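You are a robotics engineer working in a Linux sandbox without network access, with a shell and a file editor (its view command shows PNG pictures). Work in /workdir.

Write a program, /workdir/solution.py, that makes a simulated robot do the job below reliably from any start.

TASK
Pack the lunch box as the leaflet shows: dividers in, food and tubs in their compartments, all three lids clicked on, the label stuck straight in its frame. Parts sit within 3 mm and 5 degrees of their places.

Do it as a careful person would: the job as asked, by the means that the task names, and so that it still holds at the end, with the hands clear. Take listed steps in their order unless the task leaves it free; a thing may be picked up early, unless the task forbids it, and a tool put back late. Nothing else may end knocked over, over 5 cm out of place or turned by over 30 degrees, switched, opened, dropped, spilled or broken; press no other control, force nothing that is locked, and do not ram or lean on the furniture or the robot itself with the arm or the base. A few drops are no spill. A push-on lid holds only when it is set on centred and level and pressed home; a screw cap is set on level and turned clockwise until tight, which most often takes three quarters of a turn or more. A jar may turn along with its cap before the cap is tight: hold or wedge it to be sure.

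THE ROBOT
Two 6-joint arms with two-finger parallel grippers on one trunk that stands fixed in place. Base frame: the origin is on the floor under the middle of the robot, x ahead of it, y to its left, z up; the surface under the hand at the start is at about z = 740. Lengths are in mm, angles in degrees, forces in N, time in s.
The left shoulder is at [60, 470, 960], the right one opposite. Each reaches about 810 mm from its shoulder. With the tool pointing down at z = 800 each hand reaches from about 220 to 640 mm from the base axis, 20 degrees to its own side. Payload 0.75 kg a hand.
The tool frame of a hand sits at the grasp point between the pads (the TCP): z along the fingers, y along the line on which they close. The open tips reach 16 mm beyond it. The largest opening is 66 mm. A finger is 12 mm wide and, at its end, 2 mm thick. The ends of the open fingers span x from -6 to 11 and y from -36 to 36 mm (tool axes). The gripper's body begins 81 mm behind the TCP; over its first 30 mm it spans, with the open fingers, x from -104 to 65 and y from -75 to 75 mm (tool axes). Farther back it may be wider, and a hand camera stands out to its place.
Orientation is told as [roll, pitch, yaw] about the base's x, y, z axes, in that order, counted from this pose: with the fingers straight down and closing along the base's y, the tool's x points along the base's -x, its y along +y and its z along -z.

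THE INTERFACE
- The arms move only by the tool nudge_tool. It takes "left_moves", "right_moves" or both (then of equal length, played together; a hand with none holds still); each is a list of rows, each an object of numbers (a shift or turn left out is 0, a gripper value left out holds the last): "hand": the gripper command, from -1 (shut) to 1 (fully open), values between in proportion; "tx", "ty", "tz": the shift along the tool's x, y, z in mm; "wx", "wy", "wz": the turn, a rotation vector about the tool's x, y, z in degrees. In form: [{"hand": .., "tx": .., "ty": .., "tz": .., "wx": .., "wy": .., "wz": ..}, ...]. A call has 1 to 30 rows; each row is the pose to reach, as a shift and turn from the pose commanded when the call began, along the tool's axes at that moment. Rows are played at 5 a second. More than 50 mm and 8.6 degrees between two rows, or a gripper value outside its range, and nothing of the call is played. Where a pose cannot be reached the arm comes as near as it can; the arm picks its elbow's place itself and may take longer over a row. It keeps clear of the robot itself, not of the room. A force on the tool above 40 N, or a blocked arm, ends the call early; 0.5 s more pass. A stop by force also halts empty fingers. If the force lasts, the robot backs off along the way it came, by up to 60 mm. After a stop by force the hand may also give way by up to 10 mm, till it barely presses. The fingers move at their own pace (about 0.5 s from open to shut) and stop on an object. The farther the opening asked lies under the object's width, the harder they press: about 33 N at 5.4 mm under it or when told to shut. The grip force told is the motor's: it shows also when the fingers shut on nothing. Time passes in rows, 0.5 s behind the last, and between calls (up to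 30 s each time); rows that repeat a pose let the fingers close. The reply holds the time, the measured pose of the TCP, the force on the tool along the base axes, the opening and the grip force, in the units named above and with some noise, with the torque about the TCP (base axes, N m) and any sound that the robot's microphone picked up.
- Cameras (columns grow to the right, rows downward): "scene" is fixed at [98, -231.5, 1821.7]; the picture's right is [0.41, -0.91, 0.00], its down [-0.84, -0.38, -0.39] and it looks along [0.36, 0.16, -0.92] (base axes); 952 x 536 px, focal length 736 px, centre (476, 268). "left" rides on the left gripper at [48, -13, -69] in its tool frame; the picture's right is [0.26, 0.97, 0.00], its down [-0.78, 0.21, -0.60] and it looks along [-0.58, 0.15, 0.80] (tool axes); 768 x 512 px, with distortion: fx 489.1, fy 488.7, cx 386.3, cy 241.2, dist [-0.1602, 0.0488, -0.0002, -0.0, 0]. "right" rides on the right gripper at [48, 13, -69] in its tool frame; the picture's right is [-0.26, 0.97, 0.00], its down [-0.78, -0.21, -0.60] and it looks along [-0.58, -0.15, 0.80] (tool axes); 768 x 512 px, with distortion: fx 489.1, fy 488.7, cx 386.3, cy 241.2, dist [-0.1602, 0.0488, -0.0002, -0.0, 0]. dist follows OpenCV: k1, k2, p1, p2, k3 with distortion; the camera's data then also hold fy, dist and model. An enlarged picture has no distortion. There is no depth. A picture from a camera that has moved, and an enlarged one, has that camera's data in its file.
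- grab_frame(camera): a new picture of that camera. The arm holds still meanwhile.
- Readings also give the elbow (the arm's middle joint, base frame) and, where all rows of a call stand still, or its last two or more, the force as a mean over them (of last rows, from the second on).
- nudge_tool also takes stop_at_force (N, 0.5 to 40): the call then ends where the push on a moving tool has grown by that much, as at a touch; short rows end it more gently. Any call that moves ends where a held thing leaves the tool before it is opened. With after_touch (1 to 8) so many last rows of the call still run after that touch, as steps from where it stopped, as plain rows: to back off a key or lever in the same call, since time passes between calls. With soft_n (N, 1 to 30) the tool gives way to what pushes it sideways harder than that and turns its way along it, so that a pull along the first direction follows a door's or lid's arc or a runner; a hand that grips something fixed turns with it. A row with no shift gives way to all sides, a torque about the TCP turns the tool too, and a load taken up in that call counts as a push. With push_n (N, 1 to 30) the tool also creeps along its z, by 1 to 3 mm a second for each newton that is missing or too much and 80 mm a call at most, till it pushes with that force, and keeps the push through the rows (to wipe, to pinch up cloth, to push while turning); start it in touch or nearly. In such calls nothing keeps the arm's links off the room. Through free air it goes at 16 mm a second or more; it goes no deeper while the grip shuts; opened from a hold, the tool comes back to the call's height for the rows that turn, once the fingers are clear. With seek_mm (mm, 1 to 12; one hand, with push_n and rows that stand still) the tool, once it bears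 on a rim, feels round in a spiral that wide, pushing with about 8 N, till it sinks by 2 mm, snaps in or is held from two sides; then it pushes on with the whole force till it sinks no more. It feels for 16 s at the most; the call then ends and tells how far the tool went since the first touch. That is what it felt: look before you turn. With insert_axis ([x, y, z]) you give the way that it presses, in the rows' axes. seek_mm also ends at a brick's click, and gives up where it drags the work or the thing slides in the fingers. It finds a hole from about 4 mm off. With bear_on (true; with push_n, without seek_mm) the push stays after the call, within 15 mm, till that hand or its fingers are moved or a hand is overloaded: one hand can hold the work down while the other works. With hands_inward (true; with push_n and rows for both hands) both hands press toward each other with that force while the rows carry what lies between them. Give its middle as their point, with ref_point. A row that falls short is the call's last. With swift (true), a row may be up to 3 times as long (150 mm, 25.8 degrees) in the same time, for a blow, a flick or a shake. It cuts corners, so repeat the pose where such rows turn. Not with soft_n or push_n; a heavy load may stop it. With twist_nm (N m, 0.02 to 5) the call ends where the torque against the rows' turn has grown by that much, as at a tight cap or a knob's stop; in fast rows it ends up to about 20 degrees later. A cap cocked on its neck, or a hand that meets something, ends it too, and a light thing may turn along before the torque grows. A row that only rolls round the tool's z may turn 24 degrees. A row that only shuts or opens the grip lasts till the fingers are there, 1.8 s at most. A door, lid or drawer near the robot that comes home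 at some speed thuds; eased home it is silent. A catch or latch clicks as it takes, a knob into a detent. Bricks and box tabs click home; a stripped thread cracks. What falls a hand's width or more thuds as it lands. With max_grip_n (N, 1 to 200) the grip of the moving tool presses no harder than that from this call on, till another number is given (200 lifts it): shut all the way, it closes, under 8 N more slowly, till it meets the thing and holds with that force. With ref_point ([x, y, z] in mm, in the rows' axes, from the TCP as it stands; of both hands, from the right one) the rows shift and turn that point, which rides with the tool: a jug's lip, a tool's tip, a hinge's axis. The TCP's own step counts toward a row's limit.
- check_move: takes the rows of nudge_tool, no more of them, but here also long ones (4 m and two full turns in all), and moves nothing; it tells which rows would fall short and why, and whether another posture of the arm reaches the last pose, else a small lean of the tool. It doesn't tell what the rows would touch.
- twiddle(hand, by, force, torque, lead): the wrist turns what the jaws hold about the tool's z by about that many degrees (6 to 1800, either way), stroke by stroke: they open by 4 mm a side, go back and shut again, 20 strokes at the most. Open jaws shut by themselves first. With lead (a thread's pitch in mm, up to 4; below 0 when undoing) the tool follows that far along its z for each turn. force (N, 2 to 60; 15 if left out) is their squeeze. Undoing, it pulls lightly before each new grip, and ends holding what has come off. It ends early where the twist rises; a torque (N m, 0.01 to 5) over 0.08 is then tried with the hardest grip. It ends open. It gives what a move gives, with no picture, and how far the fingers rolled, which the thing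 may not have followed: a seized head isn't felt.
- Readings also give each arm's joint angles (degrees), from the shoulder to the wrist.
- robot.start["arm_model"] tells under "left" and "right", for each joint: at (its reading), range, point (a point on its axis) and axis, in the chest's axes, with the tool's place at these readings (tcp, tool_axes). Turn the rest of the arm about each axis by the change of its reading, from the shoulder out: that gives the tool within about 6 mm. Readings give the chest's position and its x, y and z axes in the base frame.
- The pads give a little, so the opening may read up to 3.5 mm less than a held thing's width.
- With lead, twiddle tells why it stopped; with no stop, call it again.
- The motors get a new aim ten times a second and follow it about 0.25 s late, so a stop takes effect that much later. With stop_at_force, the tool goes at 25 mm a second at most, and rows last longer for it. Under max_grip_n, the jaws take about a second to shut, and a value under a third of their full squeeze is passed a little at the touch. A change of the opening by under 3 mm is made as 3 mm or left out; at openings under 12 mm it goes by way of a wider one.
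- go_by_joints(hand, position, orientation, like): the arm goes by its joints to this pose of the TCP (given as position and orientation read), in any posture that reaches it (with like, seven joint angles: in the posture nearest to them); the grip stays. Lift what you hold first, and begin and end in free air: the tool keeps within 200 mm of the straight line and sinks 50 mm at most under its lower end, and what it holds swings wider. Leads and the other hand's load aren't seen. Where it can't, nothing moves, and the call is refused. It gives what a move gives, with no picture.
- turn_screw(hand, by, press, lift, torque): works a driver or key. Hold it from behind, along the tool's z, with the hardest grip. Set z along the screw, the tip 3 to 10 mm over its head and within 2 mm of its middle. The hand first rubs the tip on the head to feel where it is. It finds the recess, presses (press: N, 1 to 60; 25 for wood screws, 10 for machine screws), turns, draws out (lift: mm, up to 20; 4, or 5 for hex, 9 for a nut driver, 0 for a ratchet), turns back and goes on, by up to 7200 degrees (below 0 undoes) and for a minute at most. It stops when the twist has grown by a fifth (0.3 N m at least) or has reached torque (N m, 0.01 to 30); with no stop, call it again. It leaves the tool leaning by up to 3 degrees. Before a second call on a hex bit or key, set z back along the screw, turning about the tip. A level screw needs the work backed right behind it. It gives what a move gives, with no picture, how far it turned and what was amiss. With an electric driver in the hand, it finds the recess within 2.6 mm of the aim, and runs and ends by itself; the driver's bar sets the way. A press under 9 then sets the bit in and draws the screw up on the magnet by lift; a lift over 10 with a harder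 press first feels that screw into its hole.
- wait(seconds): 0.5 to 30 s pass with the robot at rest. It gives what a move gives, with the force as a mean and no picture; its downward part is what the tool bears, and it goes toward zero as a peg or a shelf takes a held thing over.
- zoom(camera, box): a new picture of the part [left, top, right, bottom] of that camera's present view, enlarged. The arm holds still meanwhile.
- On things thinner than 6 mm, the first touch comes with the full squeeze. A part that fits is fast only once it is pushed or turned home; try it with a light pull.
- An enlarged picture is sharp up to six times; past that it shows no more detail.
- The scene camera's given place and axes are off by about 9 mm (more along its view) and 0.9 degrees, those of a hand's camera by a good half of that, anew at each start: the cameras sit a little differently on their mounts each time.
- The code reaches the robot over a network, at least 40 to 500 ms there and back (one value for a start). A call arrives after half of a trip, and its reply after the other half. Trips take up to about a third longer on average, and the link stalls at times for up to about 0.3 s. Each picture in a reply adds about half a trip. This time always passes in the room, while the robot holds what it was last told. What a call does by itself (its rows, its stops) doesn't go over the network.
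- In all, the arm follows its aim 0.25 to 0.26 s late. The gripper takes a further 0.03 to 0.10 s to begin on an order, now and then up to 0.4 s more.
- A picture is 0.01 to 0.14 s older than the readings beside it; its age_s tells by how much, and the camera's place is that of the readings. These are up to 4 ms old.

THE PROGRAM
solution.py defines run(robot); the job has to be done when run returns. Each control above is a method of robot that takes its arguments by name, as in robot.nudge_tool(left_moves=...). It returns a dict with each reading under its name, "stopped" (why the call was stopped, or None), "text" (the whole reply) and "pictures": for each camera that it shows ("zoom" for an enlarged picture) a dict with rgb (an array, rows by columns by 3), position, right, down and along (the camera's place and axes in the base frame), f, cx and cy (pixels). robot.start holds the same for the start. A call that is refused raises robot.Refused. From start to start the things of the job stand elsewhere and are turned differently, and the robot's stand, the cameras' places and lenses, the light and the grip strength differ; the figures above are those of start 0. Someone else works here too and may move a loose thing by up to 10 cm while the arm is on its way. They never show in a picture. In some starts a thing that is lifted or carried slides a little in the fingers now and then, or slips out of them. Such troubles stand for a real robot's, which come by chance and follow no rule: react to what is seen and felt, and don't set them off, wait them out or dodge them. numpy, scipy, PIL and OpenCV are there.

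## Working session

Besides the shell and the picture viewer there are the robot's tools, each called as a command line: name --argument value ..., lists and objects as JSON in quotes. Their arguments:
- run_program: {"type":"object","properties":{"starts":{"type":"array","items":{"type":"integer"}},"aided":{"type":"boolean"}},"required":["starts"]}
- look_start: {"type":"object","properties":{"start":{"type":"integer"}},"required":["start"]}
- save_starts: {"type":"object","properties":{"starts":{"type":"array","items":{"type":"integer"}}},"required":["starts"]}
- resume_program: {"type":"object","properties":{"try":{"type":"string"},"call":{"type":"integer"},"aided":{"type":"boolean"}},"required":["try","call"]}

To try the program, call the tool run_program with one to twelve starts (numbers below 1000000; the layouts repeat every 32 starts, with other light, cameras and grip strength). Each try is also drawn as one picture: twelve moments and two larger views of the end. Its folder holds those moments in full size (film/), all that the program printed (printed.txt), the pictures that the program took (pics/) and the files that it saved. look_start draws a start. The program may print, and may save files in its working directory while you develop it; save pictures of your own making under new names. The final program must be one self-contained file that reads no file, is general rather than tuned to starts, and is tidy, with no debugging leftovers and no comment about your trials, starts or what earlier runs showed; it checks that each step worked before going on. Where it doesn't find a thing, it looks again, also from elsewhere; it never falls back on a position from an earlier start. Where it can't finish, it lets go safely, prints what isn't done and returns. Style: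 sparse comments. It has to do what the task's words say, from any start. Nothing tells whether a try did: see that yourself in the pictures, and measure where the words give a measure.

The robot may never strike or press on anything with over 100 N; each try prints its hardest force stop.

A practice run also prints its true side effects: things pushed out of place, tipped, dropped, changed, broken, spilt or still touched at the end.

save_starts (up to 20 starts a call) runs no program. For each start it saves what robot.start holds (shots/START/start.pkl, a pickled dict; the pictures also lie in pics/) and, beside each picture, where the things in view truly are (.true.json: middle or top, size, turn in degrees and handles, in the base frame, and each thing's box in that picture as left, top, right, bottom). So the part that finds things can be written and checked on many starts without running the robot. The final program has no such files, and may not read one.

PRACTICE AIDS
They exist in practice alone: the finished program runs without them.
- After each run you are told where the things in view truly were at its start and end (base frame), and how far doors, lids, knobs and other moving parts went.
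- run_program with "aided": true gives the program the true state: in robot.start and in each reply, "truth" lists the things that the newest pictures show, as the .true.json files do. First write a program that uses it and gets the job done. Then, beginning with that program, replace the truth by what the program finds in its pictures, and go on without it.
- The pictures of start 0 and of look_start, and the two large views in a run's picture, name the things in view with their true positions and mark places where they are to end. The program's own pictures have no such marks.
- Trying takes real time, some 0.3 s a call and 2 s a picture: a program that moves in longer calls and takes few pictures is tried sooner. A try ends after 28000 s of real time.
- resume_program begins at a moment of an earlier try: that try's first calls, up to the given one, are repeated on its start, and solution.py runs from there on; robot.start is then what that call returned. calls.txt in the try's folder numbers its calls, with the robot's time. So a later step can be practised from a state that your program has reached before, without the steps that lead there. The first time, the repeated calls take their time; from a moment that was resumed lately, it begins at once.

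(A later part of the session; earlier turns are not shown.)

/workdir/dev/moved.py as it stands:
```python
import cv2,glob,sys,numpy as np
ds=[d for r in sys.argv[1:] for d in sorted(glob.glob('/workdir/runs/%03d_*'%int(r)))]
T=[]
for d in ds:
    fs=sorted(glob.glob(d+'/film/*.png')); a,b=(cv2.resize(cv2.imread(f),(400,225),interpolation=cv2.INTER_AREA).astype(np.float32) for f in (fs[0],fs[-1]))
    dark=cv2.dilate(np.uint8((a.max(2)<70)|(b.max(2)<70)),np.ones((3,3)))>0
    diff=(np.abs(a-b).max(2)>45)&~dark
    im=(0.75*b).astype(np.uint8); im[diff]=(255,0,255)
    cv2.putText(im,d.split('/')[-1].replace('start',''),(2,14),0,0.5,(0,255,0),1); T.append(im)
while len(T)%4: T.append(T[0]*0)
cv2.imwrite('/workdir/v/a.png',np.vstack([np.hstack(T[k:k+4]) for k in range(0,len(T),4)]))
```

View /workdir/v/a.png

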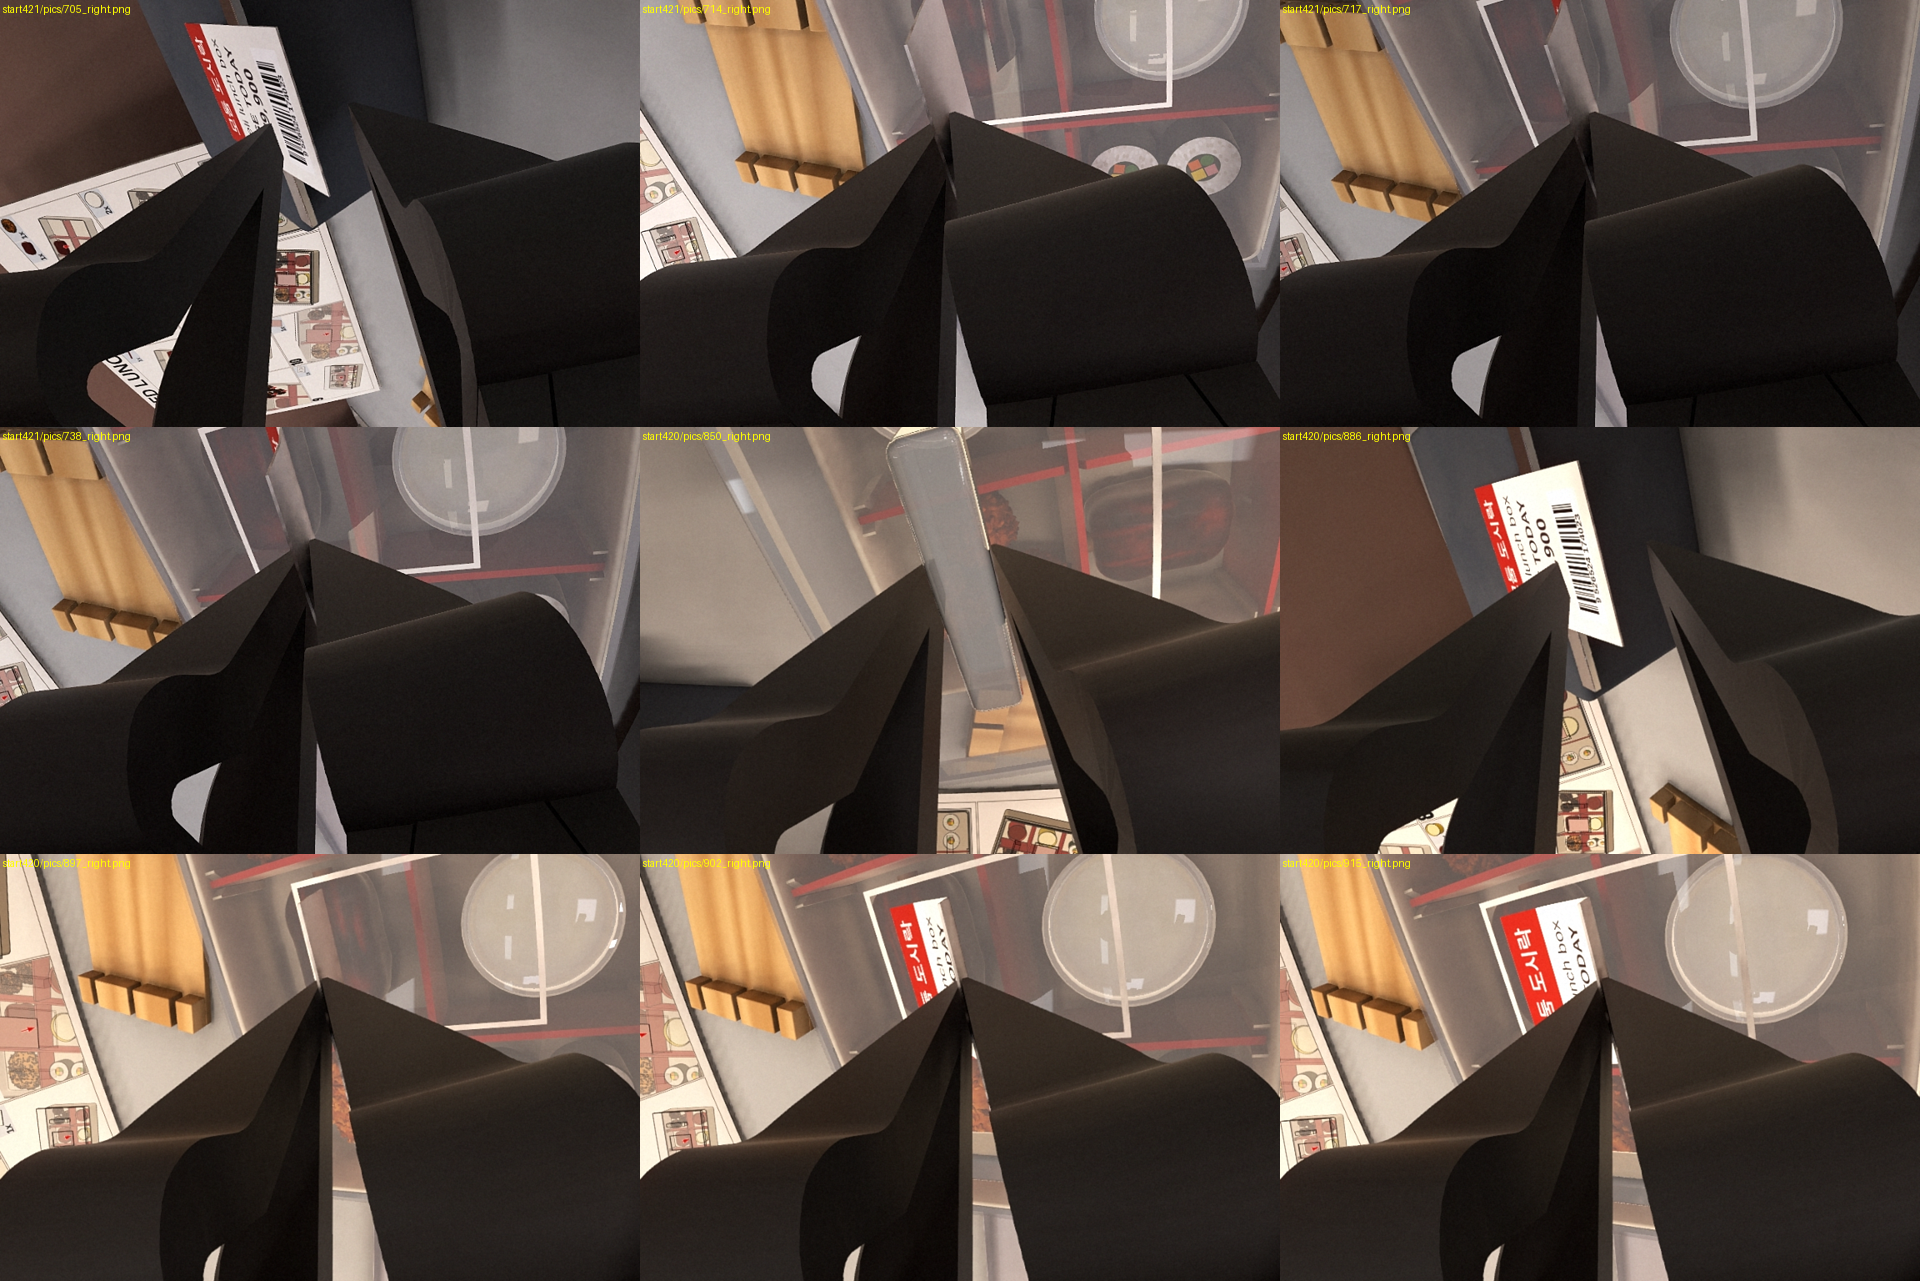

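```bash
cd /workdir && cat dev/build.sh dev/x_common.py dev/x_all.py | head -170; python3 dev/moved.py 79; dev/build.sh dev/x_common.py dev/x_all.py
```

```text
#!/bin/bash
# build.sh final | build.sh [-r RUN CALL] [extra dev files]
cd /workdir
if [ "$1" = final ]; then cat src/*.py | grep -v -E '^\s*(dbg|checkpoint)\(' > solution.py
else
  cat src/*.py > solution.py
  if [ "$1" = -r ]; then
    python3 -c "
import glob,base64,zlib
f=glob.glob('runs/$2*/cp_$3.pkl')[0]
print('\n_CALL=$3\n_STATE=%r'%base64.b64encode(zlib.compress(open(f,'rb').read())).decode())" >> solution.py || exit 1
    shift 3
  fi
  cat "$@" dev/wrap.py >> solution.py
fi
python3 -m py_compile solution.py


def boot(robot):
    c = restored()
    if c:
        for a in c.arms:
            a.read(robot.start)
            if not hasattr(a, 'calibrated'): a.calibrated = a.offset
        for t in c.things + [c.box]:
            t.tries = 0
            for k, v in vars(Thing(LUNCH_BOX)).items():
                if not hasattr(t, k): setattr(t, k, v)
    else:
        c = Job(robot, leaflet()); c.calibrate(); dbg('box', c.box.pose.p, c.box.pose.yaw, truth_of('cream lunch'), [a.white for a in c.arms], c.scene_white)
        c.survey()
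        for t in c.things:
            dbg('SURVEY', t.kind.name, t.pose.p, '%.0f' % t.pose.yaw, [x for x in sorted(robot.start.get('truth') or [], key=lambda x: norm(x['centre'][:2] - t.pose.p[:2]))[:1] for x in [(x['name'], t.pose.p[:2] - x['centre'][:2])]])
    return c


def run(robot):
    c = boot(robot)
    try:
        contents = [t for t in c.things if t.kind not in (TUB_LID, BIG_LID, LABEL)]
        if c.box.kind is LUNCH_BOX:
            c.pack(contents)
            for tub in c.of_kind(RADISH, SAUCE): c.cap(tub, contents)
            c.make_room(contents); c.close()
        c.stick()
        print('DONE')
    except (Failed, robot.Refused) as reason:
        print('FAILED', reason); _tb.print_exc(file=_sys.stdout); c.let_go()
```

```bash
cd /workdir && cat src/60_cell.py src/50_plan.py
```

```text
# ---------------------------------------------------------------- seeing and moving

# Where to look first: the middle and half size of a part of the table, counted from the box.
ZONES = [((235, 0), (115, 250), (LONG, SHORT)), ((-40, 365), (150, 195), (CROQUETTE, RIB, BITE, ROLL)),
         ((195, 210), (225, 135), (SAUCE, RADISH, TUB_LID)), ((215, 445), (205, 125), (SAUCE, RADISH, TUB_LID)),
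         ((85, -295), (200, 120), (LABEL, BIG_LID))]
CARRY = TABLE + 64
BERTH = 34.0
FLOORS = {LONG: 6.0, SHORT: 6.0, CROQUETTE: FLOOR, RIB: FLOOR, BITE: FLOOR, ROLL: FLOOR, LABEL: 75.5}


class Cell:
    """The robot with its calibrated cameras, and what it knows of the things."""

    def __init__(self, robot, things):
        self.robot, self.things = robot, things
        self.right, self.left = self.arms = [Arm(robot, "right"), Arm(robot, "left")]
        self.scene_pose = told_pose(robot.start["pictures"]["scene"])
        self.scene_white = np.ones(3)
        self.wide = View(robot.start["pictures"]["scene"], self.scene_pose)
        self.home = self.tray = None
        self.box = Thing(LUNCH_BOX)
        self.fixtures, self.leaflet, self.backdrop = [], [], []

    def of_kind(self, *kinds):
        return [thing for thing in self.things if thing.kind in kinds]

    def solids(self, *without):
        solids = self.fixtures + [PLATFORM]
        if self.box.kind is CLOSED_BOX:
            solids += [solid_of(CLOSED_BOX, self.box.pose)]
            solids += [Solid(self.box.pose * Pose([x, 0, CLOSED_BOX.height]), 7, 38, 16) for x in HANDLES]
        elif self.box.pose:
            solids += walls(self.box.pose, *BOX, 3)
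        if self.tray:
            solids += walls(self.tray, *TRAY, 5)
        return solids + [solid_of(thing.kind, thing.pose)
                         for thing in self.things if thing.pose and thing not in without]

    def route(self, arm, start, end, points, load=None):
        """A way by the joints that keeps these points of the tool off the back of the table and above the things."""
        def margin(path, points, solids):
            poses = [arm.forward(q) for p, r in zip([start] + path, path) for q in (p, (p + r) / 2)]
            poses.append(arm.forward(end))
            room = clearance(poses, points, solids, BERTH)
            gone = np.cumsum([0, *np.linalg.norm(np.diff([pose.p for pose in poses], axis=0), axis=1)])
            # The farther it is from either end, the farther the hand may stray.
            needed = np.min([room[k] + 0.15 * (np.abs(gone - gone[k]) - 40).clip(0) for k in (0, -1)], 0)
            return (room + 2 - needed.clip(max=BERTH)).min()

        solids = self.solids(load) + [Solid(standing(0, 0, 0), 2000, 2000, TABLE)]
        if self.box.pose:
            solids.append(solid_of(LUNCH_BOX, self.box.pose))
        back = self.leaflet + self.backdrop
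        tuck = least((0, 0.06, 0.12, 0.2, 0.3, 0.45, 0.6), lambda tuck: min(
            (margin(arm.arc(start, end, tuck, 0), points[::4], [solid]) for solid in back), default=0))
        lift = least((0, 1.5, 3, 5, 8, 12, 18, 26),
                     lambda lift: margin(arm.arc(start, end, tuck, lift), points, solids))
        return arm.arc(start, end, tuck, lift)

    def aloft(self, arm, q, points, level):
        """The posture above q in which these points of the tool clear a level, drawn in as far as that takes."""
        pose = arm.forward(q)
        rise = level - pose(points)[:, 2].min()
        if rise < 3:
            return q
        inward = unit((arm.shoulder - pose.p) * [1, 1, 0])
        for back in range(0, 200, 3):
            high = arm.joints(pose.up(rise).shifted(inward * back), q, 2, 1)
            if high is not None:
                return high
        raise Failed("the %s hand can't rise" % arm.side)

    def upright(self, arm, start, via, end):
        """A straight way between two postures, by way of a third if that lies off it."""
        a, b, c = (arm.forward(q) for q in (start, via, end))
        if norm(np.cross(b.p - a.p, unit(c.p - a.p))) < 1:
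            return arm.line(c, 95, start)
        return arm.line(b, 95, start) + arm.line(c, 95, via)

    def travel(self, arm, goal, load=None, held=None, gap=None, level=CARRY):
        """Rises, goes by the joints and comes down on a pose or posture; held is the load's pose in tool axes."""
        end = arm.joints(goal, None, 1, 1) if isinstance(goal, Pose) else goal
        if end is None:
            raise OutOfReach(arm)
        points = hand_points(round(max(arm.gap, arm.width, gap or 0)))
        if load:
            points = np.vstack([points, held(surface(load.kind))])
        (clear, first), (ready, last) = ((self.aloft(arm, q, points, CARRY), self.aloft(arm, q, points, level))
                                         for q in (arm.q, end))
        rise, way = self.upright(arm, arm.q, clear, first), self.route(arm, first, last, points, load)
        done = True
        # Rows are relative, so a long way ends well off its aim unless it is gone in legs, each from new readings.
        for _ in range(4 * (goal is not end)):
            leg = [q for q in way if arm.apart(q, last) > 110 and arm.apart(q, first) < 500]
            if len(leg) < 5 or not done:
                break
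            done = arm.track(rise + self.route(arm, first, leg[-1], points, load), gap)
            dbg("      way", arm.forward(leg[-1]).to(arm.pose))
            rise, first, way = [], arm.q, self.route(arm, arm.q, last, points, load)
        descent = self.upright(arm, last, ready, end) if last is not end else []
        if not (done and arm.track(rise + way + descent, gap)) or arm.apart(arm.q, end) > 30:
            raise Mishap("the %s hand was stopped on its way" % arm.side)
        dbg("      came", arm.forward(end).to(arm.pose)) if goal is not end else 0

    def box_area(self):
        return (self.box.pose.p, 105 + 35 * np.abs(self.box.pose.R[:2, 0])) if self.box.pose else BOX_AREA

    def park(self, arm, *area):
        """Takes an arm to a near rest in which it leaves an area, or else the box, in the scene camera's sight."""
        arm.offset, points = arm.calibrated, spread(*(area or self.box_area()))
        posture = min(RESTS, key=lambda q: self.covering(arm, q, points)
                      + np.abs(q - arm.q)[:2] @ [1e-4, 3e-4] + 0.02 * (q[1] > 0))
        for _ in range(3):
            if np.abs(arm.q - posture).max() < 4:
                return
            try:
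                self.travel(arm, posture, level=CARRY + 15)
            except Mishap as mishap:
                mishap.report()

    def masked(self, view, own=None):
        for arm in self.arms:
            for part in arm_parts(arm, arm.q)[:4 if arm is own else None]:
                view.hide(part, 5 if own else 4 * view.pixels_per_mm(part[0]))
        if not own:
            dark = np.uint8(view.rgb.max(2) < 0.62 * view.brightness)
            dark = cv2.morphologyEx(dark, cv2.MORPH_CLOSE, np.ones((11, 11)))
            view.hidden &= cv2.dilate(dark, np.ones((7, 7))) > 0
        return view

    def covering(self, arm, q, points):
        """The share of these points that the arm would hide from the scene camera."""
        view = copy.copy(self.wide)
        view.pose, view.hidden = self.scene_pose, np.zeros(view.grey.shape, bool)
        for part in arm_parts(arm, q):
            view.hide(part, 2)
        return 1 - view.shows(points).mean()

    def scene(self, centre=None, half=None):
        """The scene camera's view, enlarged round a place if one is given; arms at rest make way for that."""
        if centre is not None:
            for arm in self.arms:
                if np.abs(RESTS - arm.q).max(1).min() < 4:
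                    self.park(arm, centre, half)
            uv = np.clip(self.wide.project(spread(centre, half), self.scene_pose), 0, self.wide.size)
            if np.ptp(uv, axis=0).min() > 20:
                reply = self.robot.zoom(camera="scene", box=[int(v) for v in np.r_[uv.min(0), uv.max(0)]])
                view = View(reply["pictures"]["zoom"], self.scene_pose, self.scene_white)
                return self.masked(view)
        self.wide = View(self.robot.grab_frame(camera="scene")["pictures"]["scene"], self.scene_pose, self.scene_white)
        return self.masked(self.wide)

    def glance(self, arm):
        picture = arm.picture()
        return self.masked(View(picture, arm.pose * arm.mount, arm.white), arm)

    def trimmed_glance(self, arm, *covers):
        """A glance, after which the arm's offsets suit its posture by what it sees of the rim and the dividers."""
        view = self.glance(arm)
        blocked, start = view.hidden.copy(), view.pose
        for points in covers:
            view.hide(points, 10)
        red, grey = (cv2.GaussianBlur(image, (0, 0), 1.0) for image in
                     (vividness(view.rgb, 1, view.brightness) / 0.3, view.grey / (0.08 * view.brightness)))
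        marks = [(grey, rim_outline(self.box.pose, start.p))]
        for thing in self.things:
            if thing.slotted:
                edges = silhouette(thing.kind.hull, thing.pose.inv()(start.p), 3.0)
                marks.append((red, placed(thing.pose, edges[:, edges[0, :, 2] > 30])))
            elif thing.box:
                view.hide(thing.pose(thing.kind.hull), 8)
        parts = [(view, image, 0.25,
                  lambda y, outline=outline: placed(start * (arm.forward(arm.q + y) * arm.mount).inv(), outline))
                 for image, outline in marks]
        sigma = np.array([0.12, 0.1, 0.12, 0.25, 0.25, 0.25])
        x, _, hits, in_sight = fit_edges(parts, sigma, (20, 10, 5, 3), slack=2.0)
        dbg("   trim", arm.pose.to(arm.forward(arm.q + x)), hits, in_sight)
        if hits > max(25, 0.25 * in_sight) and norm(x / sigma) < 7:
            arm.offset = arm.offset + x
        view.pose, view.hidden = arm.pose * arm.mount, blocked
        return view

    def scene_on_box(self, box):
        """Where the scene camera is if the box stands as given, or None."""
        close, fits = rim_ridges(self.scene(box.p, 160), box), []
        rim = placed(box, LUNCH_BOX.outline(box, close.pose.p))
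        for guess in best_shifts(close, rim, 48, 3.0, range(-60, 61, 15)):
            close.pose = guess
            fits.append(fit_camera(close, close.grey, rim, 0.01, (12, 6, 3, 2, 2), [9, 9, 16, 0.5, 0.5, 0.7]))
        pose, _, hits, in_sight = max(fits, key=lambda fit: fit[2] - 5 * (fit is not fits[0]))
        dbg("   scene", self.scene_pose.to(pose), hits, in_sight)
        return pose if hits > 0.8 * max(in_sight, 200) else None

    def calibrate(self):
        for shift, part in ((0, 1), (0, 0.6), (-130, 0.6), (130, 0.6), (0, 1)):
            for arm in self.arms:
                self.park(arm, BOX_AREA[0] + [0, shift, 0], part * BOX_AREA[1])
            box = find_box(self.scene())
            before = box and self.scene_on_box(box)
            if not before:
                continue
            self.scene_white = table_tint(self.wide, box)
            # The camera's place is told better than its aim.
            offset = (self.scene_pose.p - before.p) * [1, 1, 0]
            box, before = box.shifted(offset), before.shifted(offset)
            self.scene_pose = before
            self.box.put(box)
            self.home = box.p
            self.furnish()
            calibration, agreed = Calibration(self.arms, box), True
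            for arm in self.arms:
                agreed = calibration.run(arm, self.route) and agreed
                self.park(arm)
            dbg("calibration", calibration.x, np.linalg.norm(calibration.errors(calibration.x), axis=1), calibration.apply(calibration.x), [a.play for a in self.arms])
            after = self.scene_on_box(box)
            rim = box(RIM[0])
            if agreed and after and np.abs((before.inv()(rim) - after.inv()(rim))[:, :2]).max() < 1.5:
                self.box.put(calibration.box)
                self.home = calibration.box.p
                self.scene_pose = calibration.box * box.inv() * after
                return
        raise Failed("the cameras couldn't be calibrated on the box")

    def taken(self, kind, pose, by):
        """Whether another thing is known to stand there."""
        others = [thing for thing in self.things
                  if thing.pose and thing is not by and not thing.slotted and abs(thing.pose.p[2] - pose.p[2]) < 15]
        return any(Solid(thing.pose, *thing.kind.half, 100, thing.kind.corner).distance(pose.p + 20 * UP)
                   < max(10, kind.half[1] / 3) for thing in others)

    def sight(self, view, thing, candidates):
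        """The first of a search's candidates that is free and fits the thing's outline, or None."""
        for score, pose in candidates[:8]:
            pose = score > 0.22 and not self.taken(thing.look, pose, thing) and thing.look.traced(view, pose)
            if pose:
                return pose
        return None

    def resight(self, view, thing, reach, turn):
        """Corrects the pose of a thing that stands about where it did. Returns whether it is seen."""
        candidates = search(view, thing.look, thing.pose.p, reach, thing.pose.p[2], thing.pose.yaw, turn, True)
        pose = self.sight(view, thing, candidates)
        if pose:
            thing.put(Pose(pose.p, thing.pose.R) if thing.kind.round or not turn else pose, thing.box)
        return bool(pose)

    def resight_box(self, view, reach, turn, enough=0.78):
        """The same for the box, which is known by thin bright lines and more likely than not stands where it did."""
        kind, before = self.box.kind, self.box.pose
        view = rim_ridges(view, before) if kind is LUNCH_BOX else view.ridges(5, before.p)
        guesses = [before] + [pose for _, pose in search(view, kind, before.p, reach, TABLE, before.yaw, turn)[:3]]
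        fits = [fit_pose(kind, guess, [view], reach=2.5) for guess in guesses]
        pose, fitting, visible = max(fits, key=lambda fit: fit[1] * (fit[2] > 0.2)
                                     - norm(fit[0].p - before.p) / (20 * reach))
        dbg("      sight box", pose.p, "%.1f score 1 fit %.2f vis %.2f" % (pose.yaw, fitting, visible), truth_of("cream"))
        if fitting > 0.78 and visible > 0.2:
            self.box.put(standing(*pose.p[:2], TABLE, pose.yaw))
        return fitting > enough and visible > 0.2

    def box_view(self):
        return self.scene(*self.box_area())

    def track_box(self):
        """A close view of the box; finds it anew if it has been moved."""
        for attempt in range(4):
            view = self.box_view()
            if self.resight_box(view, 12, 4):
                return view
            for arm in self.arms * (attempt == 1):
                self.park(arm)
            self.resight_box(self.scene(self.box.pose.p, 260), 130, 50)
        raise Failed("the box isn't to be found")

    @property
    def overhead(self):
        return looks_down(self.scene_pose.p, self.home)

    def inside_view(self):
< truncated lines 282-321 >
...ol = Pose(target, R) * Pose([-arm.mount.p[1], 0, -distance]) * arm.mount.inv()
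            if reach_cost(arm, tool, 0) and clearance([tool], points, self.solids() + self.leaflet)[0] > 25:
                try:
                    self.travel(arm, tool, gap=OPENING)
                    return self.glance(arm)
                except Mishap:
                    return None
                finally:
                    self.park(arm)
        return None

    def lookouts(self, thing):
        """Views of where a thing was last seen and where its kind is laid out, each with its part of the table."""
        areas = [(thing.last.p[:2], np.array([130, 130]))] if thing.last else []
        areas += [(self.home[:2] + shift, np.add(half, 60)) for shift, half, kinds in ZONES if thing.kind in kinds]
        by_scene = ((self.scene(centre, half + thing.kind.half[0]), centre, half) for centre, half in areas)
        by_hand = ((self.overlook(centre + half * corner), centre + half * corner, 0.7 * half)
                   for centre, half in areas for corner in [(0, 0), *itertools.product((-0.45, 0.45), repeat=2)])
        return itertools.chain(*(by_scene, by_hand)[::1 if self.overhead else -1])

    def find(self, thing):
        for arm in self.arms:
            self.park(arm)
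        if not any(view and self.seek(view, thing, centre, half) for view, centre, half in self.lookouts(thing)):
            raise Failed("the %s isn't to be found" % thing.kind.name)

    def find_lost(self):
        for thing in self.things:
            if not thing.pose:
                self.find(thing)

    def update(self, thing):
        """Makes sure of where a loose thing and its neighbours stand; if it is lost, they may have gone with it."""
        last = thing.pose or thing.last
        centre, yaw = last.p, None if thing.kind.round else last.yaw
        view = not self.overhead and self.overlook(centre, 320, yaw) or self.scene(centre, 130)
        for other in self.things:
            if other.pose and not other.box and norm((other.pose.p - centre)[:2]) < 110:
                if other.shown(view) > 0.9 and not self.resight(view, other, 6 if self.overhead else 14, 4):
                    other.lose()
        self.find_lost()

    def survey(self):
        for shift, half, kinds in ZONES:
            centre, half = self.home[:2] + shift, np.array(half, float)
            view = self.scene(centre, half + 25)
            for kind in kinds:
                missing = [thing for thing in self.of_kind(kind) if not thing.pose]
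                candidates = missing and search(view, kind, centre, half, TABLE + FLOORS.get(kind, 0.0), -90,
                                                30 if isinstance(kind, Divider) else 90)
                for thing in missing:
                    thing.put(self.sight(view, thing, candidates))
        self.furnish()
        self.find_lost()
        self.furnish()

    def furnish(self):
        """Places the tray, the rack and the dispenser by the things that they hold, and the leaflet behind the rack."""
        food = [thing.pose.p[:2] for thing in self.of_kind(CROQUETTE, RIB, BITE, ROLL) if thing.pose]
        if len(food) > 4:
            centre, size, angle = cv2.minAreaRect(np.float32(food))
            self.tray = standing(*centre, TABLE, angle + 90 * (size[0] < size[1]))
        dividers = [thing.pose for thing in self.of_kind(LONG, SHORT) if thing.pose]
        dividers = dividers or [standing(*self.home[:2] + ZONES[0][0], TABLE, -90)]
        middle, back = np.mean([pose.p for pose in dividers], 0), max(pose.p[0] for pose in dividers) + 60
        self.fixtures = [Solid(standing(*middle[:2], TABLE, dividers[0].yaw), 72, 50, 17)]
        self.leaflet = [Solid(Pose([back, middle[1], TABLE], ry(15)) * Pose([50, 0, 0]), 50, 270, 320)]
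        self.backdrop = [Solid(Pose([back - 15, 0, TABLE], ry(15)) * Pose([500, 0, 0]), 500, 2000, 900)]
        label = self.of_kind(LABEL)[0]
        if label.pose:
            if label.pose.R[0, 1] < 0:
                label.put(label.pose * Pose(R=rz(180)))
            self.fixtures.append(Solid(label.pose * Pose([0, 53, TABLE - label.pose.p[2]]), 59, 55, 75))


def least(options, margin):
    """The first option that leaves a margin, or else the one that comes nearest to it."""
    margins = []
    for option in options:
        margins.append(margin(option))
        if margins[-1] >= 0:
            return option
    return options[np.argmax(margins - 0.5 * np.arange(len(options)))]


def spread(centre, half):
    """Points all over a rectangle of the table, on it and as high as the box."""
    return block(*(np.linspace(-h, h, 13) for h in np.broadcast_to(half, 2)), (0, 60)) + np.r_[centre[:2], TABLE]


def surface(kind):
    """Points on a thing's surface."""
    if len(kind.hull) > 8:
        return kind.hull[::2]
    return block(*(np.linspace(-h, h, int(h / 8) + 2) for h in kind.half), (0, kind.height))


# ---------------------------------------------------------------- room and grasps

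PAD = np.array([3.0, 0.0, 11.0])
HAND_BODY = [((-32, 28), (-75, 75), (-105, -81)), ((-45, 40), (-45, 45), (-215, -105)),
             ((38, 62), (-25, 25), (-84, -60)), ((-104, -45), (-24, 24), (-135, -97))]


def finger(gap, side, depths):
    return np.vstack([block(np.linspace(-1.45 - 0.35 * t, 8.47 + 0.2 * t, 4),
                            side * (gap / 2 + np.array([0.094 * t, 1.5 + 0.44 * min(t, 58)])), [16 - t])
                      for t in depths])


@functools.lru_cache(64)
def hand_points(gap):
    """Points on the hand's surface, in tool axes."""
    depths = np.r_[0:48:1.5, 48:98:7]
    body = [block(*(np.linspace(a, b, int((b - a) / 25) + 2) for a, b in part)) for part in HAND_BODY]
    return np.vstack([finger(gap, 1, depths), finger(gap, -1, depths)] + body)


def arm_parts(arm, q):
    """The arm as convex bodies."""
    tool, q = arm.forward(q), q + arm.offset
    elbow = arm.shoulder + arm.upper * (rz(arm.sense * q[0]) @ ry(q[1] + arm.crook))[:, 2]
    cube = block(*[(-38, 38)] * 3)
    return ([tool(finger(arm.width, side, np.arange(0, 98, 4))) for side in (1, -1)]
            + [tool(np.vstack([block((-15, 0, 21), side * (arm.width / 2 + np.array([0.08 * (16 - z), 16, 31])), [z])
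                               for z in (-30, -55, -81)])) for side in (1, -1)]
            + [tool(block(*part)) for part in HAND_BODY]
            + [np.vstack([elbow + cube, end + cube]) for end in (arm.shoulder, tool([0, 0, -arm.hand]))])


class Solid:
    """A block that stands on the origin of its pose; corner rounds its upright edges and bevel its level ones."""

    def __init__(self, pose, a, b, height, corner=0.0, bevel=0.0):
        self.pose, self.half = pose * Pose([0, 0, height / 2]), np.array([a, b, height / 2])
        self.corner, self.bevel = corner, bevel

    def distance(self, points):
        d = np.abs((points - self.pose.p) @ self.pose.R) - self.half + [self.corner, self.corner, self.bevel]
        out = np.maximum(d, 0)
        flat = np.hypot(out[..., 0], out[..., 1]) + np.minimum(d[..., :2].max(-1), 0) - self.corner + self.bevel
        return np.hypot(np.maximum(flat, 0), out[..., 2]) + np.minimum(np.maximum(flat, d[..., 2]), 0) - self.bevel

    def corners(self):
        return self.pose(block(*[(-h, h) for h in self.half]))


PLATFORM = Solid(standing(-124, 0, 0), 300, 650, 862)


def solid_of(kind, pose):
    return Solid(pose, *kind.half, kind.height, kind.corner, 11.0 * (kind.rough > 1.5))


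def walls(pose, a, b, height, thickness):
    return ([Solid(pose * Pose([s * (a - thickness / 2), 0, 0]), thickness / 2, b, height) for s in (1, -1)]
            + [Solid(pose * Pose([0, s * (b - thickness / 2), 0]), a, thickness / 2, height) for s in (1, -1)])


def clearance(poses, points, solids, most=30.0):
    """For each pose, how near its points come to any of the solids."""
    cloud = np.array([pose(points) for pose in poses])
    least = np.full(len(poses), most)
    for solid in solids:
        extent = np.abs(solid.pose.R) @ solid.half + most
        low = cloud[..., 2].min(0) < solid.pose.p[2] + extent[2]
        if low.any():
            near = (np.abs(cloud[:, low, :2] - solid.pose.p[:2]) < extent[:2]).all(-1).any(1)
            least[near] = np.minimum(least[near], solid.distance(cloud[near][:, low]).min(1))
    return least


@functools.lru_cache(None)
def grasps(kind):
    """Tool poses in the thing's axes, each as (cost, on taking it, once it hangs in the fingers)."""
    spots, rolls, pitches = [(0, 0, 0, 0), (1.5, 0, 3, 0), (4, 0, 5.5, 0)], [0], range(-40, 41, 10)
    upright = kind in (LONG, SHORT)
    if kind in (TUB_LID, CAPPED_TUB, RADISH, SAUCE):
        spots, pitches = spots[:1 if kind.rough > 1 else 3], [*pitches, -35, 35, -45, 45]
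    elif upright:
        spots = [(abs(x) / 25, x, 0, 0) for x in ((0, -40, 40) if kind is LONG else (-24, 24))]
        rolls, pitches = [0, -4, 4, -8, 8, -13, 13, -18, 18, -24, 24, -30, 30], range(-30, 31, 10)
    elif kind is BIG_LID:
        spots, pitches = [(0, x, 0, 90) for x in HANDLES], range(-30, 31, 10)
    elif kind.rough > 1.5:
        rolls, pitches = [0, -12, 12, -20, 20, -23, 23] if kind.round else [0, -6, 6], [*pitches, -5, 5]
    options = []
    for (cost, x, z, yaw), pitch, roll in itertools.product(spots, pitches, rolls):
        if abs(roll) * z > 100:
            continue
        if upright:
            rise = abs(roll) / 5 + min(5, abs(roll) / 2.6)
        else:
            rise = abs(roll) / 9 + min(abs(pitch) / 14, 2.1) * (kind is TUB_LID)
        taking = standing(x, 0, kind.hold + z + rise, yaw) * Pose(R=rx(roll) @ ry(pitch) @ DOWNWARD) * Pose(-PAD)
        hanging = standing(x, 0, kind.hold) * Pose(R=ry(pitch) @ DOWNWARD) * Pose(-PAD) if upright else taking
        cost += (pitch / 15) ** 2 + abs(pitch) / 20 + abs(roll) * (1 if upright else (1 + z) / 8)
        options.append((cost, taking, hanging))
    return sorted(options, key=lambda entry: entry[0])


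def turns(kind, pose):
    return [pose * Pose(R=rz(angle)) for angle in range(0, 360, 15 if kind.round else 180)]


def reach_cost(arm, tool, rise):
    """What speaks against a posture, and its joint angles; None where the tool can't be there and rise from it."""
    span = max(norm(tool.up(z)([0, 0, -arm.hand]) - arm.shoulder) for z in (0, rise))
    spare = arm.upper + arm.fore - span
    q = arm.joints(tool, None, 4, np.array([8, 1, 8, 8, 8, 8])) if 4 < spare < 385 else None
    if q is None or q[4] < 10:
        return None
    stretch = max(0, 14 - spare) ** 2 / 8 + max(0, 30 - spare) ** 2 / 120 + max(0, 70 - spare) / 25
    return stretch + max(0, 16 - q[4]) / 4 + (q[5] / 140) ** 4 + (q[3] / 60) ** 2, q


def stances(arm, poses, grasp, points, solids, soft):
    """The poses of a thing at which this grasp is possible, as (cost, pose, joint angles)."""
    options = [(pose, reach_cost(arm, pose * grasp, TABLE + 65 - pose.p[2])) for pose in poses]
    options = [(pose, *found) for pose, found in options if found]
    if not options:
        return []
    tools = [pose * grasp for pose, _, _ in options]
    room, far = clearance(tools, points, solids, 8.0), clearance(tools, points, soft, 15.0)
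    return [(cost + 0.5 * max(0, 5 - r) ** 2 + (15 - f) / 10, pose, q)
            for (pose, cost, q), r, f in zip(options, room, far) if r > -0.7]


class Plan:
    """One arm takes a thing and sets it down at the pose end. The tool's poses are in the thing's axes."""

    def __init__(self, cost, arm, taking, hanging, end, gap):
        self.cost, self.arm, self.taking, self.hanging, self.end, self.gap = cost, arm, taking, hanging, end, gap


def grip_width(kind):
    """The opening at which the fingers touch a thing."""
    return 14.0 if kind is BIG_LID else min(2 * kind.half[1], kind.width + 3.5 - (kind.rough > 1.5))


def best_plan(arms, kind, start, end, solids, soft, margins=(7, 4.5), dislike=None):
    """The cheapest way to bring a thing from start to end; margins are each finger's play as it is taken."""
    best, narrow = None, hand_points(min(OPENING, grip_width(kind) + 2))
    near = norm(start.p - end.p) < 15
    for (cost, taking, hanging), arm in itertools.product(grasps(kind), arms):
        if best and cost > best.cost:
            break
        ends = [entry for entry in stances(arm, turns(kind, end), hanging, narrow, solids, soft)
                if not best or cost + entry[0] < best.cost]
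        lean = 180 - hanging.tilt
        for extra, margin in enumerate(margins if ends else ()):
            gap = min(OPENING, grip_width(kind) + 2 * margin)
            low = max(0, 3.2 - taking(hand_points(gap))[:, 2].min())
            starts = stances(arm, turns(kind, start), taking, np.vstack([hand_points(gap), narrow]), solids, soft)
            for (a, first, p), (b, last, q) in itertools.product(starts, ends):
                total = cost + 1.5 * extra + 2 * low ** 2 + a + b + abs(p[5] - q[5]) / 120 * (1 + lean / 8)
                total += (dislike(arm, q) if dislike else 0) + 4 * (near and abs(p[5] - q[5]) > 12)
                if not best or total < best.cost:
                    turn = start.inv() * first
                    total += 3 * (kind in (CROQUETTE, RIB) and abs(wrap(last.yaw - turn.yaw - end.yaw)) > 90)
                    if not best or total < best.cost:
                        best = Plan(total, arm, turn * taking, turn * hanging, last * turn.inv(), gap)
            if starts and not low and min(entry[0] for entry in starts) < 1.5:
                break
    return best


def rolling_plan(arms, kind, start, foot, solids, soft):
    """Rolls a round thing on its spot until its foot points down, or as far that way as a hand can."""
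    best, gap = None, grip_width(kind) + 16
    points = np.vstack([hand_points(gap), hand_points(grip_width(kind))])
    starts = [standing(*start.p, bearing(foot) + turn) for turn in (0, -15, 15)]

    def options(arm, flip, poses, sense, height):
        for pitch in (0, 15, 25, 33, 40, 46, 52):
            grasp = Pose(UP * height, ry(sense * pitch) @ rz(flip) @ DOWNWARD) * Pose(-PAD)
            if grasp(points[points[:, 2] < -30])[:, 2].min() > 16:
                yield from ((*entry, grasp) for entry in stances(arm, poses, grasp, points, solids, soft))

    def lean(way):
        return np.degrees(np.arccos(np.clip(-way[2], -1, 1)))

    for arm, flip in itertools.product(arms, (0, 180)):
        for (a, first, p, taking), (b, last, q, hanging) in itertools.product(
                options(arm, flip, starts, -1, kind.hold), options(arm, flip, turns(kind, start), 1, kind.half[0])):
            rest = lean((last * hanging).R @ (first * taking).R.T @ foot)
            cost = a + b + np.abs(p - q).max() / 60 + rest / 2
            if rest < max(28, lean(foot) - 60) and (not best or cost < best.cost):
                turn = start.inv() * first
                best = Plan(cost, arm, turn * taking, turn * hanging, last * turn.inv(), gap)
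    return best
```

View /workdir/v/a.png

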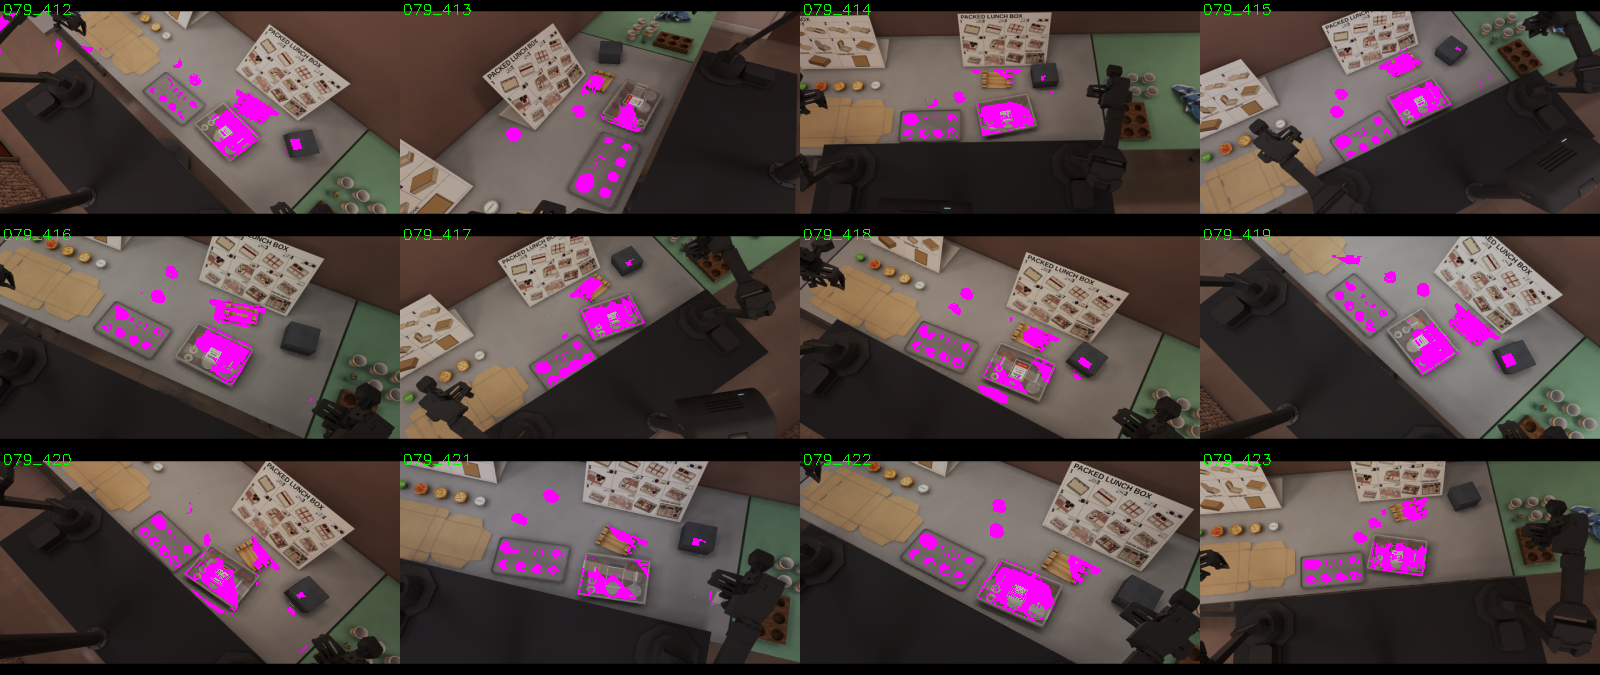

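run_program --starts '[421,325,357,415,417]' --aided true

```text
start 421: the program ran to its end; ended at 682 s after 345 calls; force stops 0; side effects: none; picture: runs/080_start421/film.png
truly, at the start (base frame, mm): cream lunch box middle [299.0, -238.0, 765.0], turned -85.0 degrees; long divider middle [515.0, -206.0, 766.0], turned -102.0 degrees; short divider middle [446.0, -192.0, 766.0], turned -102.0 degrees; short divider middle [480.0, -199.0, 766.0], turned -102.0 degrees; small croquette middle [338.0, 209.0, 759.0], turned -84.0 degrees; glazed rib middle [349.0, 109.0, 758.0], turned -84.0 degrees; rice roll slice middle [358.0, 14.0, 755.0], turned -84.0 degrees; rice roll slice middle [282.0, 7.0, 755.0], turned -84.0 degrees; chicken bite middle [261.0, 205.0, 758.0], turned -84.0 degrees; chicken bite middle [267.0, 139.0, 758.0], turned -84.0 degrees; chicken bite middle [274.0, 72.0, 758.0], turned -84.0 degrees; radish tub middle [622.0, 123.0, 755.0], turned 12.0 degrees; sauce tub middle [474.0, 216.0, 755.0], turned -62.0 degrees; lunch box label middle [508.0, -510.0, 815.0], turned -89.0 degrees; round tub lid middle [488.0, 2.0, 745.0], turned -18.0 degrees; round tub lid middle [518.0, 116.0, 745.0], turned -173.0 degrees
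truly, at the end (base frame, mm): cream lunch box middle [310.0, -230.0, 765.0], turned -85.0 degrees; long divider middle [310.0, -230.0, 764.0], turned -85.0 degrees; short divider middle [314.0, -270.0, 764.0], turned -175.0 degrees; short divider middle [306.0, -189.0, 764.0], turned -175.0 degrees; small croquette middle [346.0, -145.0, 759.0], turned -85.0 degrees; glazed rib middle [354.0, -226.0, 758.0], turned -84.0 degrees; rice roll slice middle [358.0, 14.0, 755.0], turned -84.0 degrees; rice roll slice middle [282.0, 7.0, 755.0], turned -84.0 degrees; chicken bite middle [380.0, -323.0, 758.0], turned -108.0 degrees; chicken bite middle [374.0, -203.0, 781.0], turned -155.0 degrees; chicken bite middle [375.0, -285.0, 758.0], turned -139.0 degrees; radish tub middle [622.0, 123.0, 755.0], turned 12.0 degrees; sauce tub middle [474.0, 216.0, 755.0], turned -62.0 degrees; lunch box label middle [508.0, -510.0, 815.0], turned -89.0 degrees; round tub lid middle [488.0, 2.0, 745.0], turned -18.0 degrees; round tub lid middle [518.0, 116.0, 745.0], turned -173.0 degrees

start 325: the program ran to its end; ended at 1562 s after 707 calls; force stops 0; side effects: none; picture: runs/080_start325/film.png
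truly, at the start (base frame, mm): cream lunch box middle [299.0, -238.0, 765.0], turned -85.0 degrees; long divider middle [514.0, -206.0, 766.0], turned -102.0 degrees; short divider middle [446.0, -192.0, 766.0], turned -102.0 degrees; short divider middle [480.0, -199.0, 766.0], turned -102.0 degrees; small croquette middle [339.0, 209.0, 759.0], turned -84.0 degrees; glazed rib middle [349.0, 109.0, 758.0], turned -84.0 degrees; rice roll slice middle [358.0, 14.0, 755.0], turned -84.0 degrees; rice roll slice middle [282.0, 7.0, 755.0], turned -84.0 degrees; chicken bite middle [261.0, 205.0, 758.0], turned -84.0 degrees; chicken bite middle [267.0, 139.0, 758.0], turned -84.0 degrees; chicken bite middle [274.0, 72.0, 758.0], turned -84.0 degrees; radish tub middle [622.0, 123.0, 755.0], turned 12.0 degrees; sauce tub middle [474.0, 216.0, 755.0], turned -62.0 degrees; lunch box label middle [508.0, -510.0, 815.0], turned -89.0 degrees; round tub lid middle [488.0, 2.0, 745.0], turned -18.0 degrees; round tub lid middle [518.0, 116.0, 745.0], turned -173.0 degrees
truly, at the end (base frame, mm): cream lunch box middle [309.0, -231.0, 765.0], turned -85.0 degrees; long divider middle [309.0, -230.0, 764.0], turned -85.0 degrees; short divider middle [312.0, -271.0, 764.0], turned -175.0 degrees; short divider middle [306.0, -190.0, 764.0], turned -175.0 degrees; small croquette middle [345.0, -144.0, 759.0], turned -83.0 degrees; glazed rib middle [352.0, -226.0, 758.0], turned -86.0 degrees; rice roll slice middle [278.0, -152.0, 755.0], turned -95.0 degrees; rice roll slice middle [241.0, -155.0, 755.0], turned -59.0 degrees; chicken bite middle [341.0, -309.0, 758.0], turned -123.0 degrees; chicken bite middle [375.0, -285.0, 758.0], turned -154.0 degrees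; chicken bite middle [378.0, -326.0, 758.0], turned -137.0 degrees; radish tub middle [267.0, -234.0, 759.0], turned -28.0 degrees; sauce tub middle [274.0, -315.0, 759.0], turned -114.0 degrees; lunch box label middle [309.0, -230.0, 793.0], turned -85.0 degrees; round tub lid middle [267.0, -234.0, 773.0], turned 48.0 degrees; round tub lid middle [274.0, -315.0, 773.0], turned 133.0 degrees

start 357: the program ran to its end; ended at 1204 s after 657 calls; force stops 0; side effects: none; picture: runs/080_start357/film.png
truly, at the start (base frame, mm): cream lunch box middle [299.0, -238.0, 765.0], turned -85.0 degrees; long divider middle [514.0, -206.0, 766.0], turned -102.0 degrees; short divider middle [446.0, -192.0, 766.0], turned -102.0 degrees; short divider middle [480.0, -199.0, 766.0], turned -102.0 degrees; small croquette middle [339.0, 209.0, 759.0], turned -84.0 degrees; glazed rib middle [349.0, 109.0, 758.0], turned -84.0 degrees; rice roll slice middle [358.0, 14.0, 755.0], turned -84.0 degrees; rice roll slice middle [282.0, 7.0, 755.0], turned -84.0 degrees; chicken bite middle [261.0, 205.0, 758.0], turned -84.0 degrees; chicken bite middle [267.0, 139.0, 758.0], turned -84.0 degrees; chicken bite middle [274.0, 72.0, 758.0], turned -84.0 degrees; radish tub middle [622.0, 123.0, 755.0], turned 12.0 degrees; sauce tub middle [474.0, 216.0, 755.0], turned -62.0 degrees; lunch box label middle [508.0, -510.0, 815.0], turned -89.0 degrees; round tub lid middle [488.0, 2.0, 745.0], turned -18.0 degrees; round tub lid middle [518.0, 116.0, 745.0], turned -173.0 degrees
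truly, at the end (base frame, mm): cream lunch box middle [306.0, -232.0, 765.0], turned -85.0 degrees; long divider middle [306.0, -232.0, 764.0], turned -85.0 degrees; short divider middle [310.0, -272.0, 764.0], turned -175.0 degrees; short divider middle [302.0, -192.0, 764.0], turned -175.0 degrees; small croquette middle [341.0, -147.0, 759.0], turned -84.0 degrees; glazed rib middle [348.0, -229.0, 758.0], turned -84.0 degrees; rice roll slice middle [274.0, -154.0, 755.0], turned -94.0 degrees; rice roll slice middle [235.0, -158.0, 755.0], turned -57.0 degrees; chicken bite middle [372.0, -288.0, 758.0], turned -124.0 degrees; chicken bite middle [377.0, -326.0, 758.0], turned -153.0 degrees; chicken bite middle [338.0, -310.0, 758.0], turned -122.0 degrees; radish tub middle [263.0, -236.0, 759.0], turned -26.0 degrees; sauce tub middle [270.0, -317.0, 759.0], turned -115.0 degrees; lunch box label middle [306.0, -232.0, 793.0], turned -85.0 degrees; round tub lid middle [263.0, -236.0, 773.0], turned 34.0 degrees; round tub lid middle [270.0, -317.0, 773.0], turned 134.0 degrees

start 415: the program ran to its end; ended at 1324 s after 710 calls; force stops 0; side effects: none; picture: runs/080_start415/film.png
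truly, at the start (base frame, mm): cream lunch box middle [313.0, -39.0, 765.0], turned -91.0 degrees; long divider middle [588.0, -81.0, 766.0], turned -88.0 degrees; short divider middle [518.0, -83.0, 766.0], turned -88.0 degrees; short divider middle [553.0, -82.0, 766.0], turned -88.0 degrees; small croquette middle [295.0, 384.0, 759.0], turned -84.0 degrees; glazed rib middle [306.0, 285.0, 758.0], turned -84.0 degrees; rice roll slice middle [316.0, 190.0, 755.0], turned -84.0 degrees; rice roll slice middle [241.0, 182.0, 755.0], turned -84.0 degrees; chicken bite middle [217.0, 380.0, 758.0], turned -84.0 degrees; chicken bite middle [224.0, 313.0, 758.0], turned -84.0 degrees; chicken bite middle [232.0, 247.0, 758.0], turned -84.0 degrees; radish tub middle [539.0, 278.0, 755.0], turned -69.0 degrees; sauce tub middle [457.0, 340.0, 755.0], turned -73.0 degrees; lunch box label middle [447.0, -344.0, 815.0], turned -73.0 degrees; round tub lid middle [545.0, 97.0, 745.0], turned 8.0 degrees; round tub lid middle [430.0, 184.0, 745.0], turned -163.0 degrees
truly, at the end (base frame, mm): cream lunch box middle [312.0, -26.0, 765.0], turned -91.0 degrees; long divider middle [313.0, -27.0, 764.0], turned -91.0 degrees; short divider middle [312.0, -67.0, 764.0], turned -1.0 degrees; short divider middle [314.0, 14.0, 764.0], turned 179.0 degrees; small croquette middle [357.0, 53.0, 759.0], turned -90.0 degrees; glazed rib middle [356.0, -27.0, 758.0], turned -91.0 degrees; rice roll slice middle [290.0, 54.0, 755.0], turned -100.0 degrees; rice roll slice middle [250.0, 56.0, 755.0], turned -82.0 degrees; chicken bite middle [335.0, -108.0, 758.0], turned -22.0 degrees; chicken bite middle [372.0, -127.0, 758.0], turned -54.0 degrees; chicken bite middle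 [374.0, -90.0, 758.0], turned -70.0 degrees; radish tub middle [269.0, -26.0, 759.0], turned -115.0 degrees; sauce tub middle [266.0, -106.0, 759.0], turned -120.0 degrees; lunch box label middle [312.0, -26.0, 793.0], turned -91.0 degrees; round tub lid middle [266.0, -106.0, 773.0], turned -8.0 degrees; round tub lid middle [269.0, -26.0, 773.0], turned 165.0 degrees

start 417: the program ran to its end; ended at 1467 s after 745 calls; force stops 0; side effects: none; picture: runs/080_start417/film.png
truly, at the start (base frame, mm): cream lunch box middle [331.0, -161.0, 765.0], turned -104.0 degrees; long divider middle [563.0, -192.0, 766.0], turned -79.0 degrees; short divider middle [494.0, -206.0, 766.0], turned -79.0 degrees; short divider middle [529.0, -199.0, 766.0], turned -79.0 degrees; small croquette middle [302.0, 250.0, 759.0], turned -90.0 degrees; glazed rib middle [303.0, 150.0, 758.0], turned -90.0 degrees; rice roll slice middle [304.0, 54.0, 755.0], turned -90.0 degrees; rice roll slice middle [228.0, 54.0, 755.0], turned -90.0 degrees; chicken bite middle [225.0, 253.0, 758.0], turned -90.0 degrees; chicken bite middle [225.0, 186.0, 758.0], turned -90.0 degrees; chicken bite middle [225.0, 119.0, 758.0], turned -90.0 degrees; radish tub middle [399.0, 78.0, 755.0], turned 167.0 degrees; sauce tub middle [495.0, 86.0, 755.0], turned -13.0 degrees; lunch box label middle [494.0, -418.0, 815.0], turned -94.0 degrees; round tub lid middle [534.0, -22.0, 745.0], turned 98.0 degrees; round tub lid middle [498.0, 228.0, 745.0], turned -130.0 degrees
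truly, at the end (base frame, mm): cream lunch box middle [331.0, -163.0, 765.0], turned -104.0 degrees; long divider middle [331.0, -163.0, 764.0], turned -104.0 degrees; short divider middle [321.0, -203.0, 764.0], turned -14.0 degrees; short divider middle [340.0, -124.0, 764.0], turned -14.0 degrees; small croquette middle [392.0, -96.0, 759.0], turned -104.0 degrees; glazed rib middle [373.0, -174.0, 758.0], turned -103.0 degrees; rice roll slice middle [288.0, -71.0, 755.0], turned -94.0 degrees; rice roll slice middle [327.0, -81.0, 754.0], turned -103.0 degrees; chicken bite middle [335.0, -247.0, 758.0], turned -88.0 degrees; chicken bite middle [376.0, -236.0, 758.0], turned -29.0 degrees; chicken bite middle [367.0, -274.0, 758.0], turned -47.0 degrees; radish tub middle [288.0, -152.0, 759.0], turned 126.0 degrees; sauce tub middle [269.0, -232.0, 759.0], turned -72.0 degrees; lunch box label middle [331.0, -162.0, 793.0], turned -104.0 degrees; round tub lid middle [288.0, -152.0, 773.0], turned 165.0 degrees; round tub lid middle [269.0, -232.0, 773.0], turned -174.0 degrees
```

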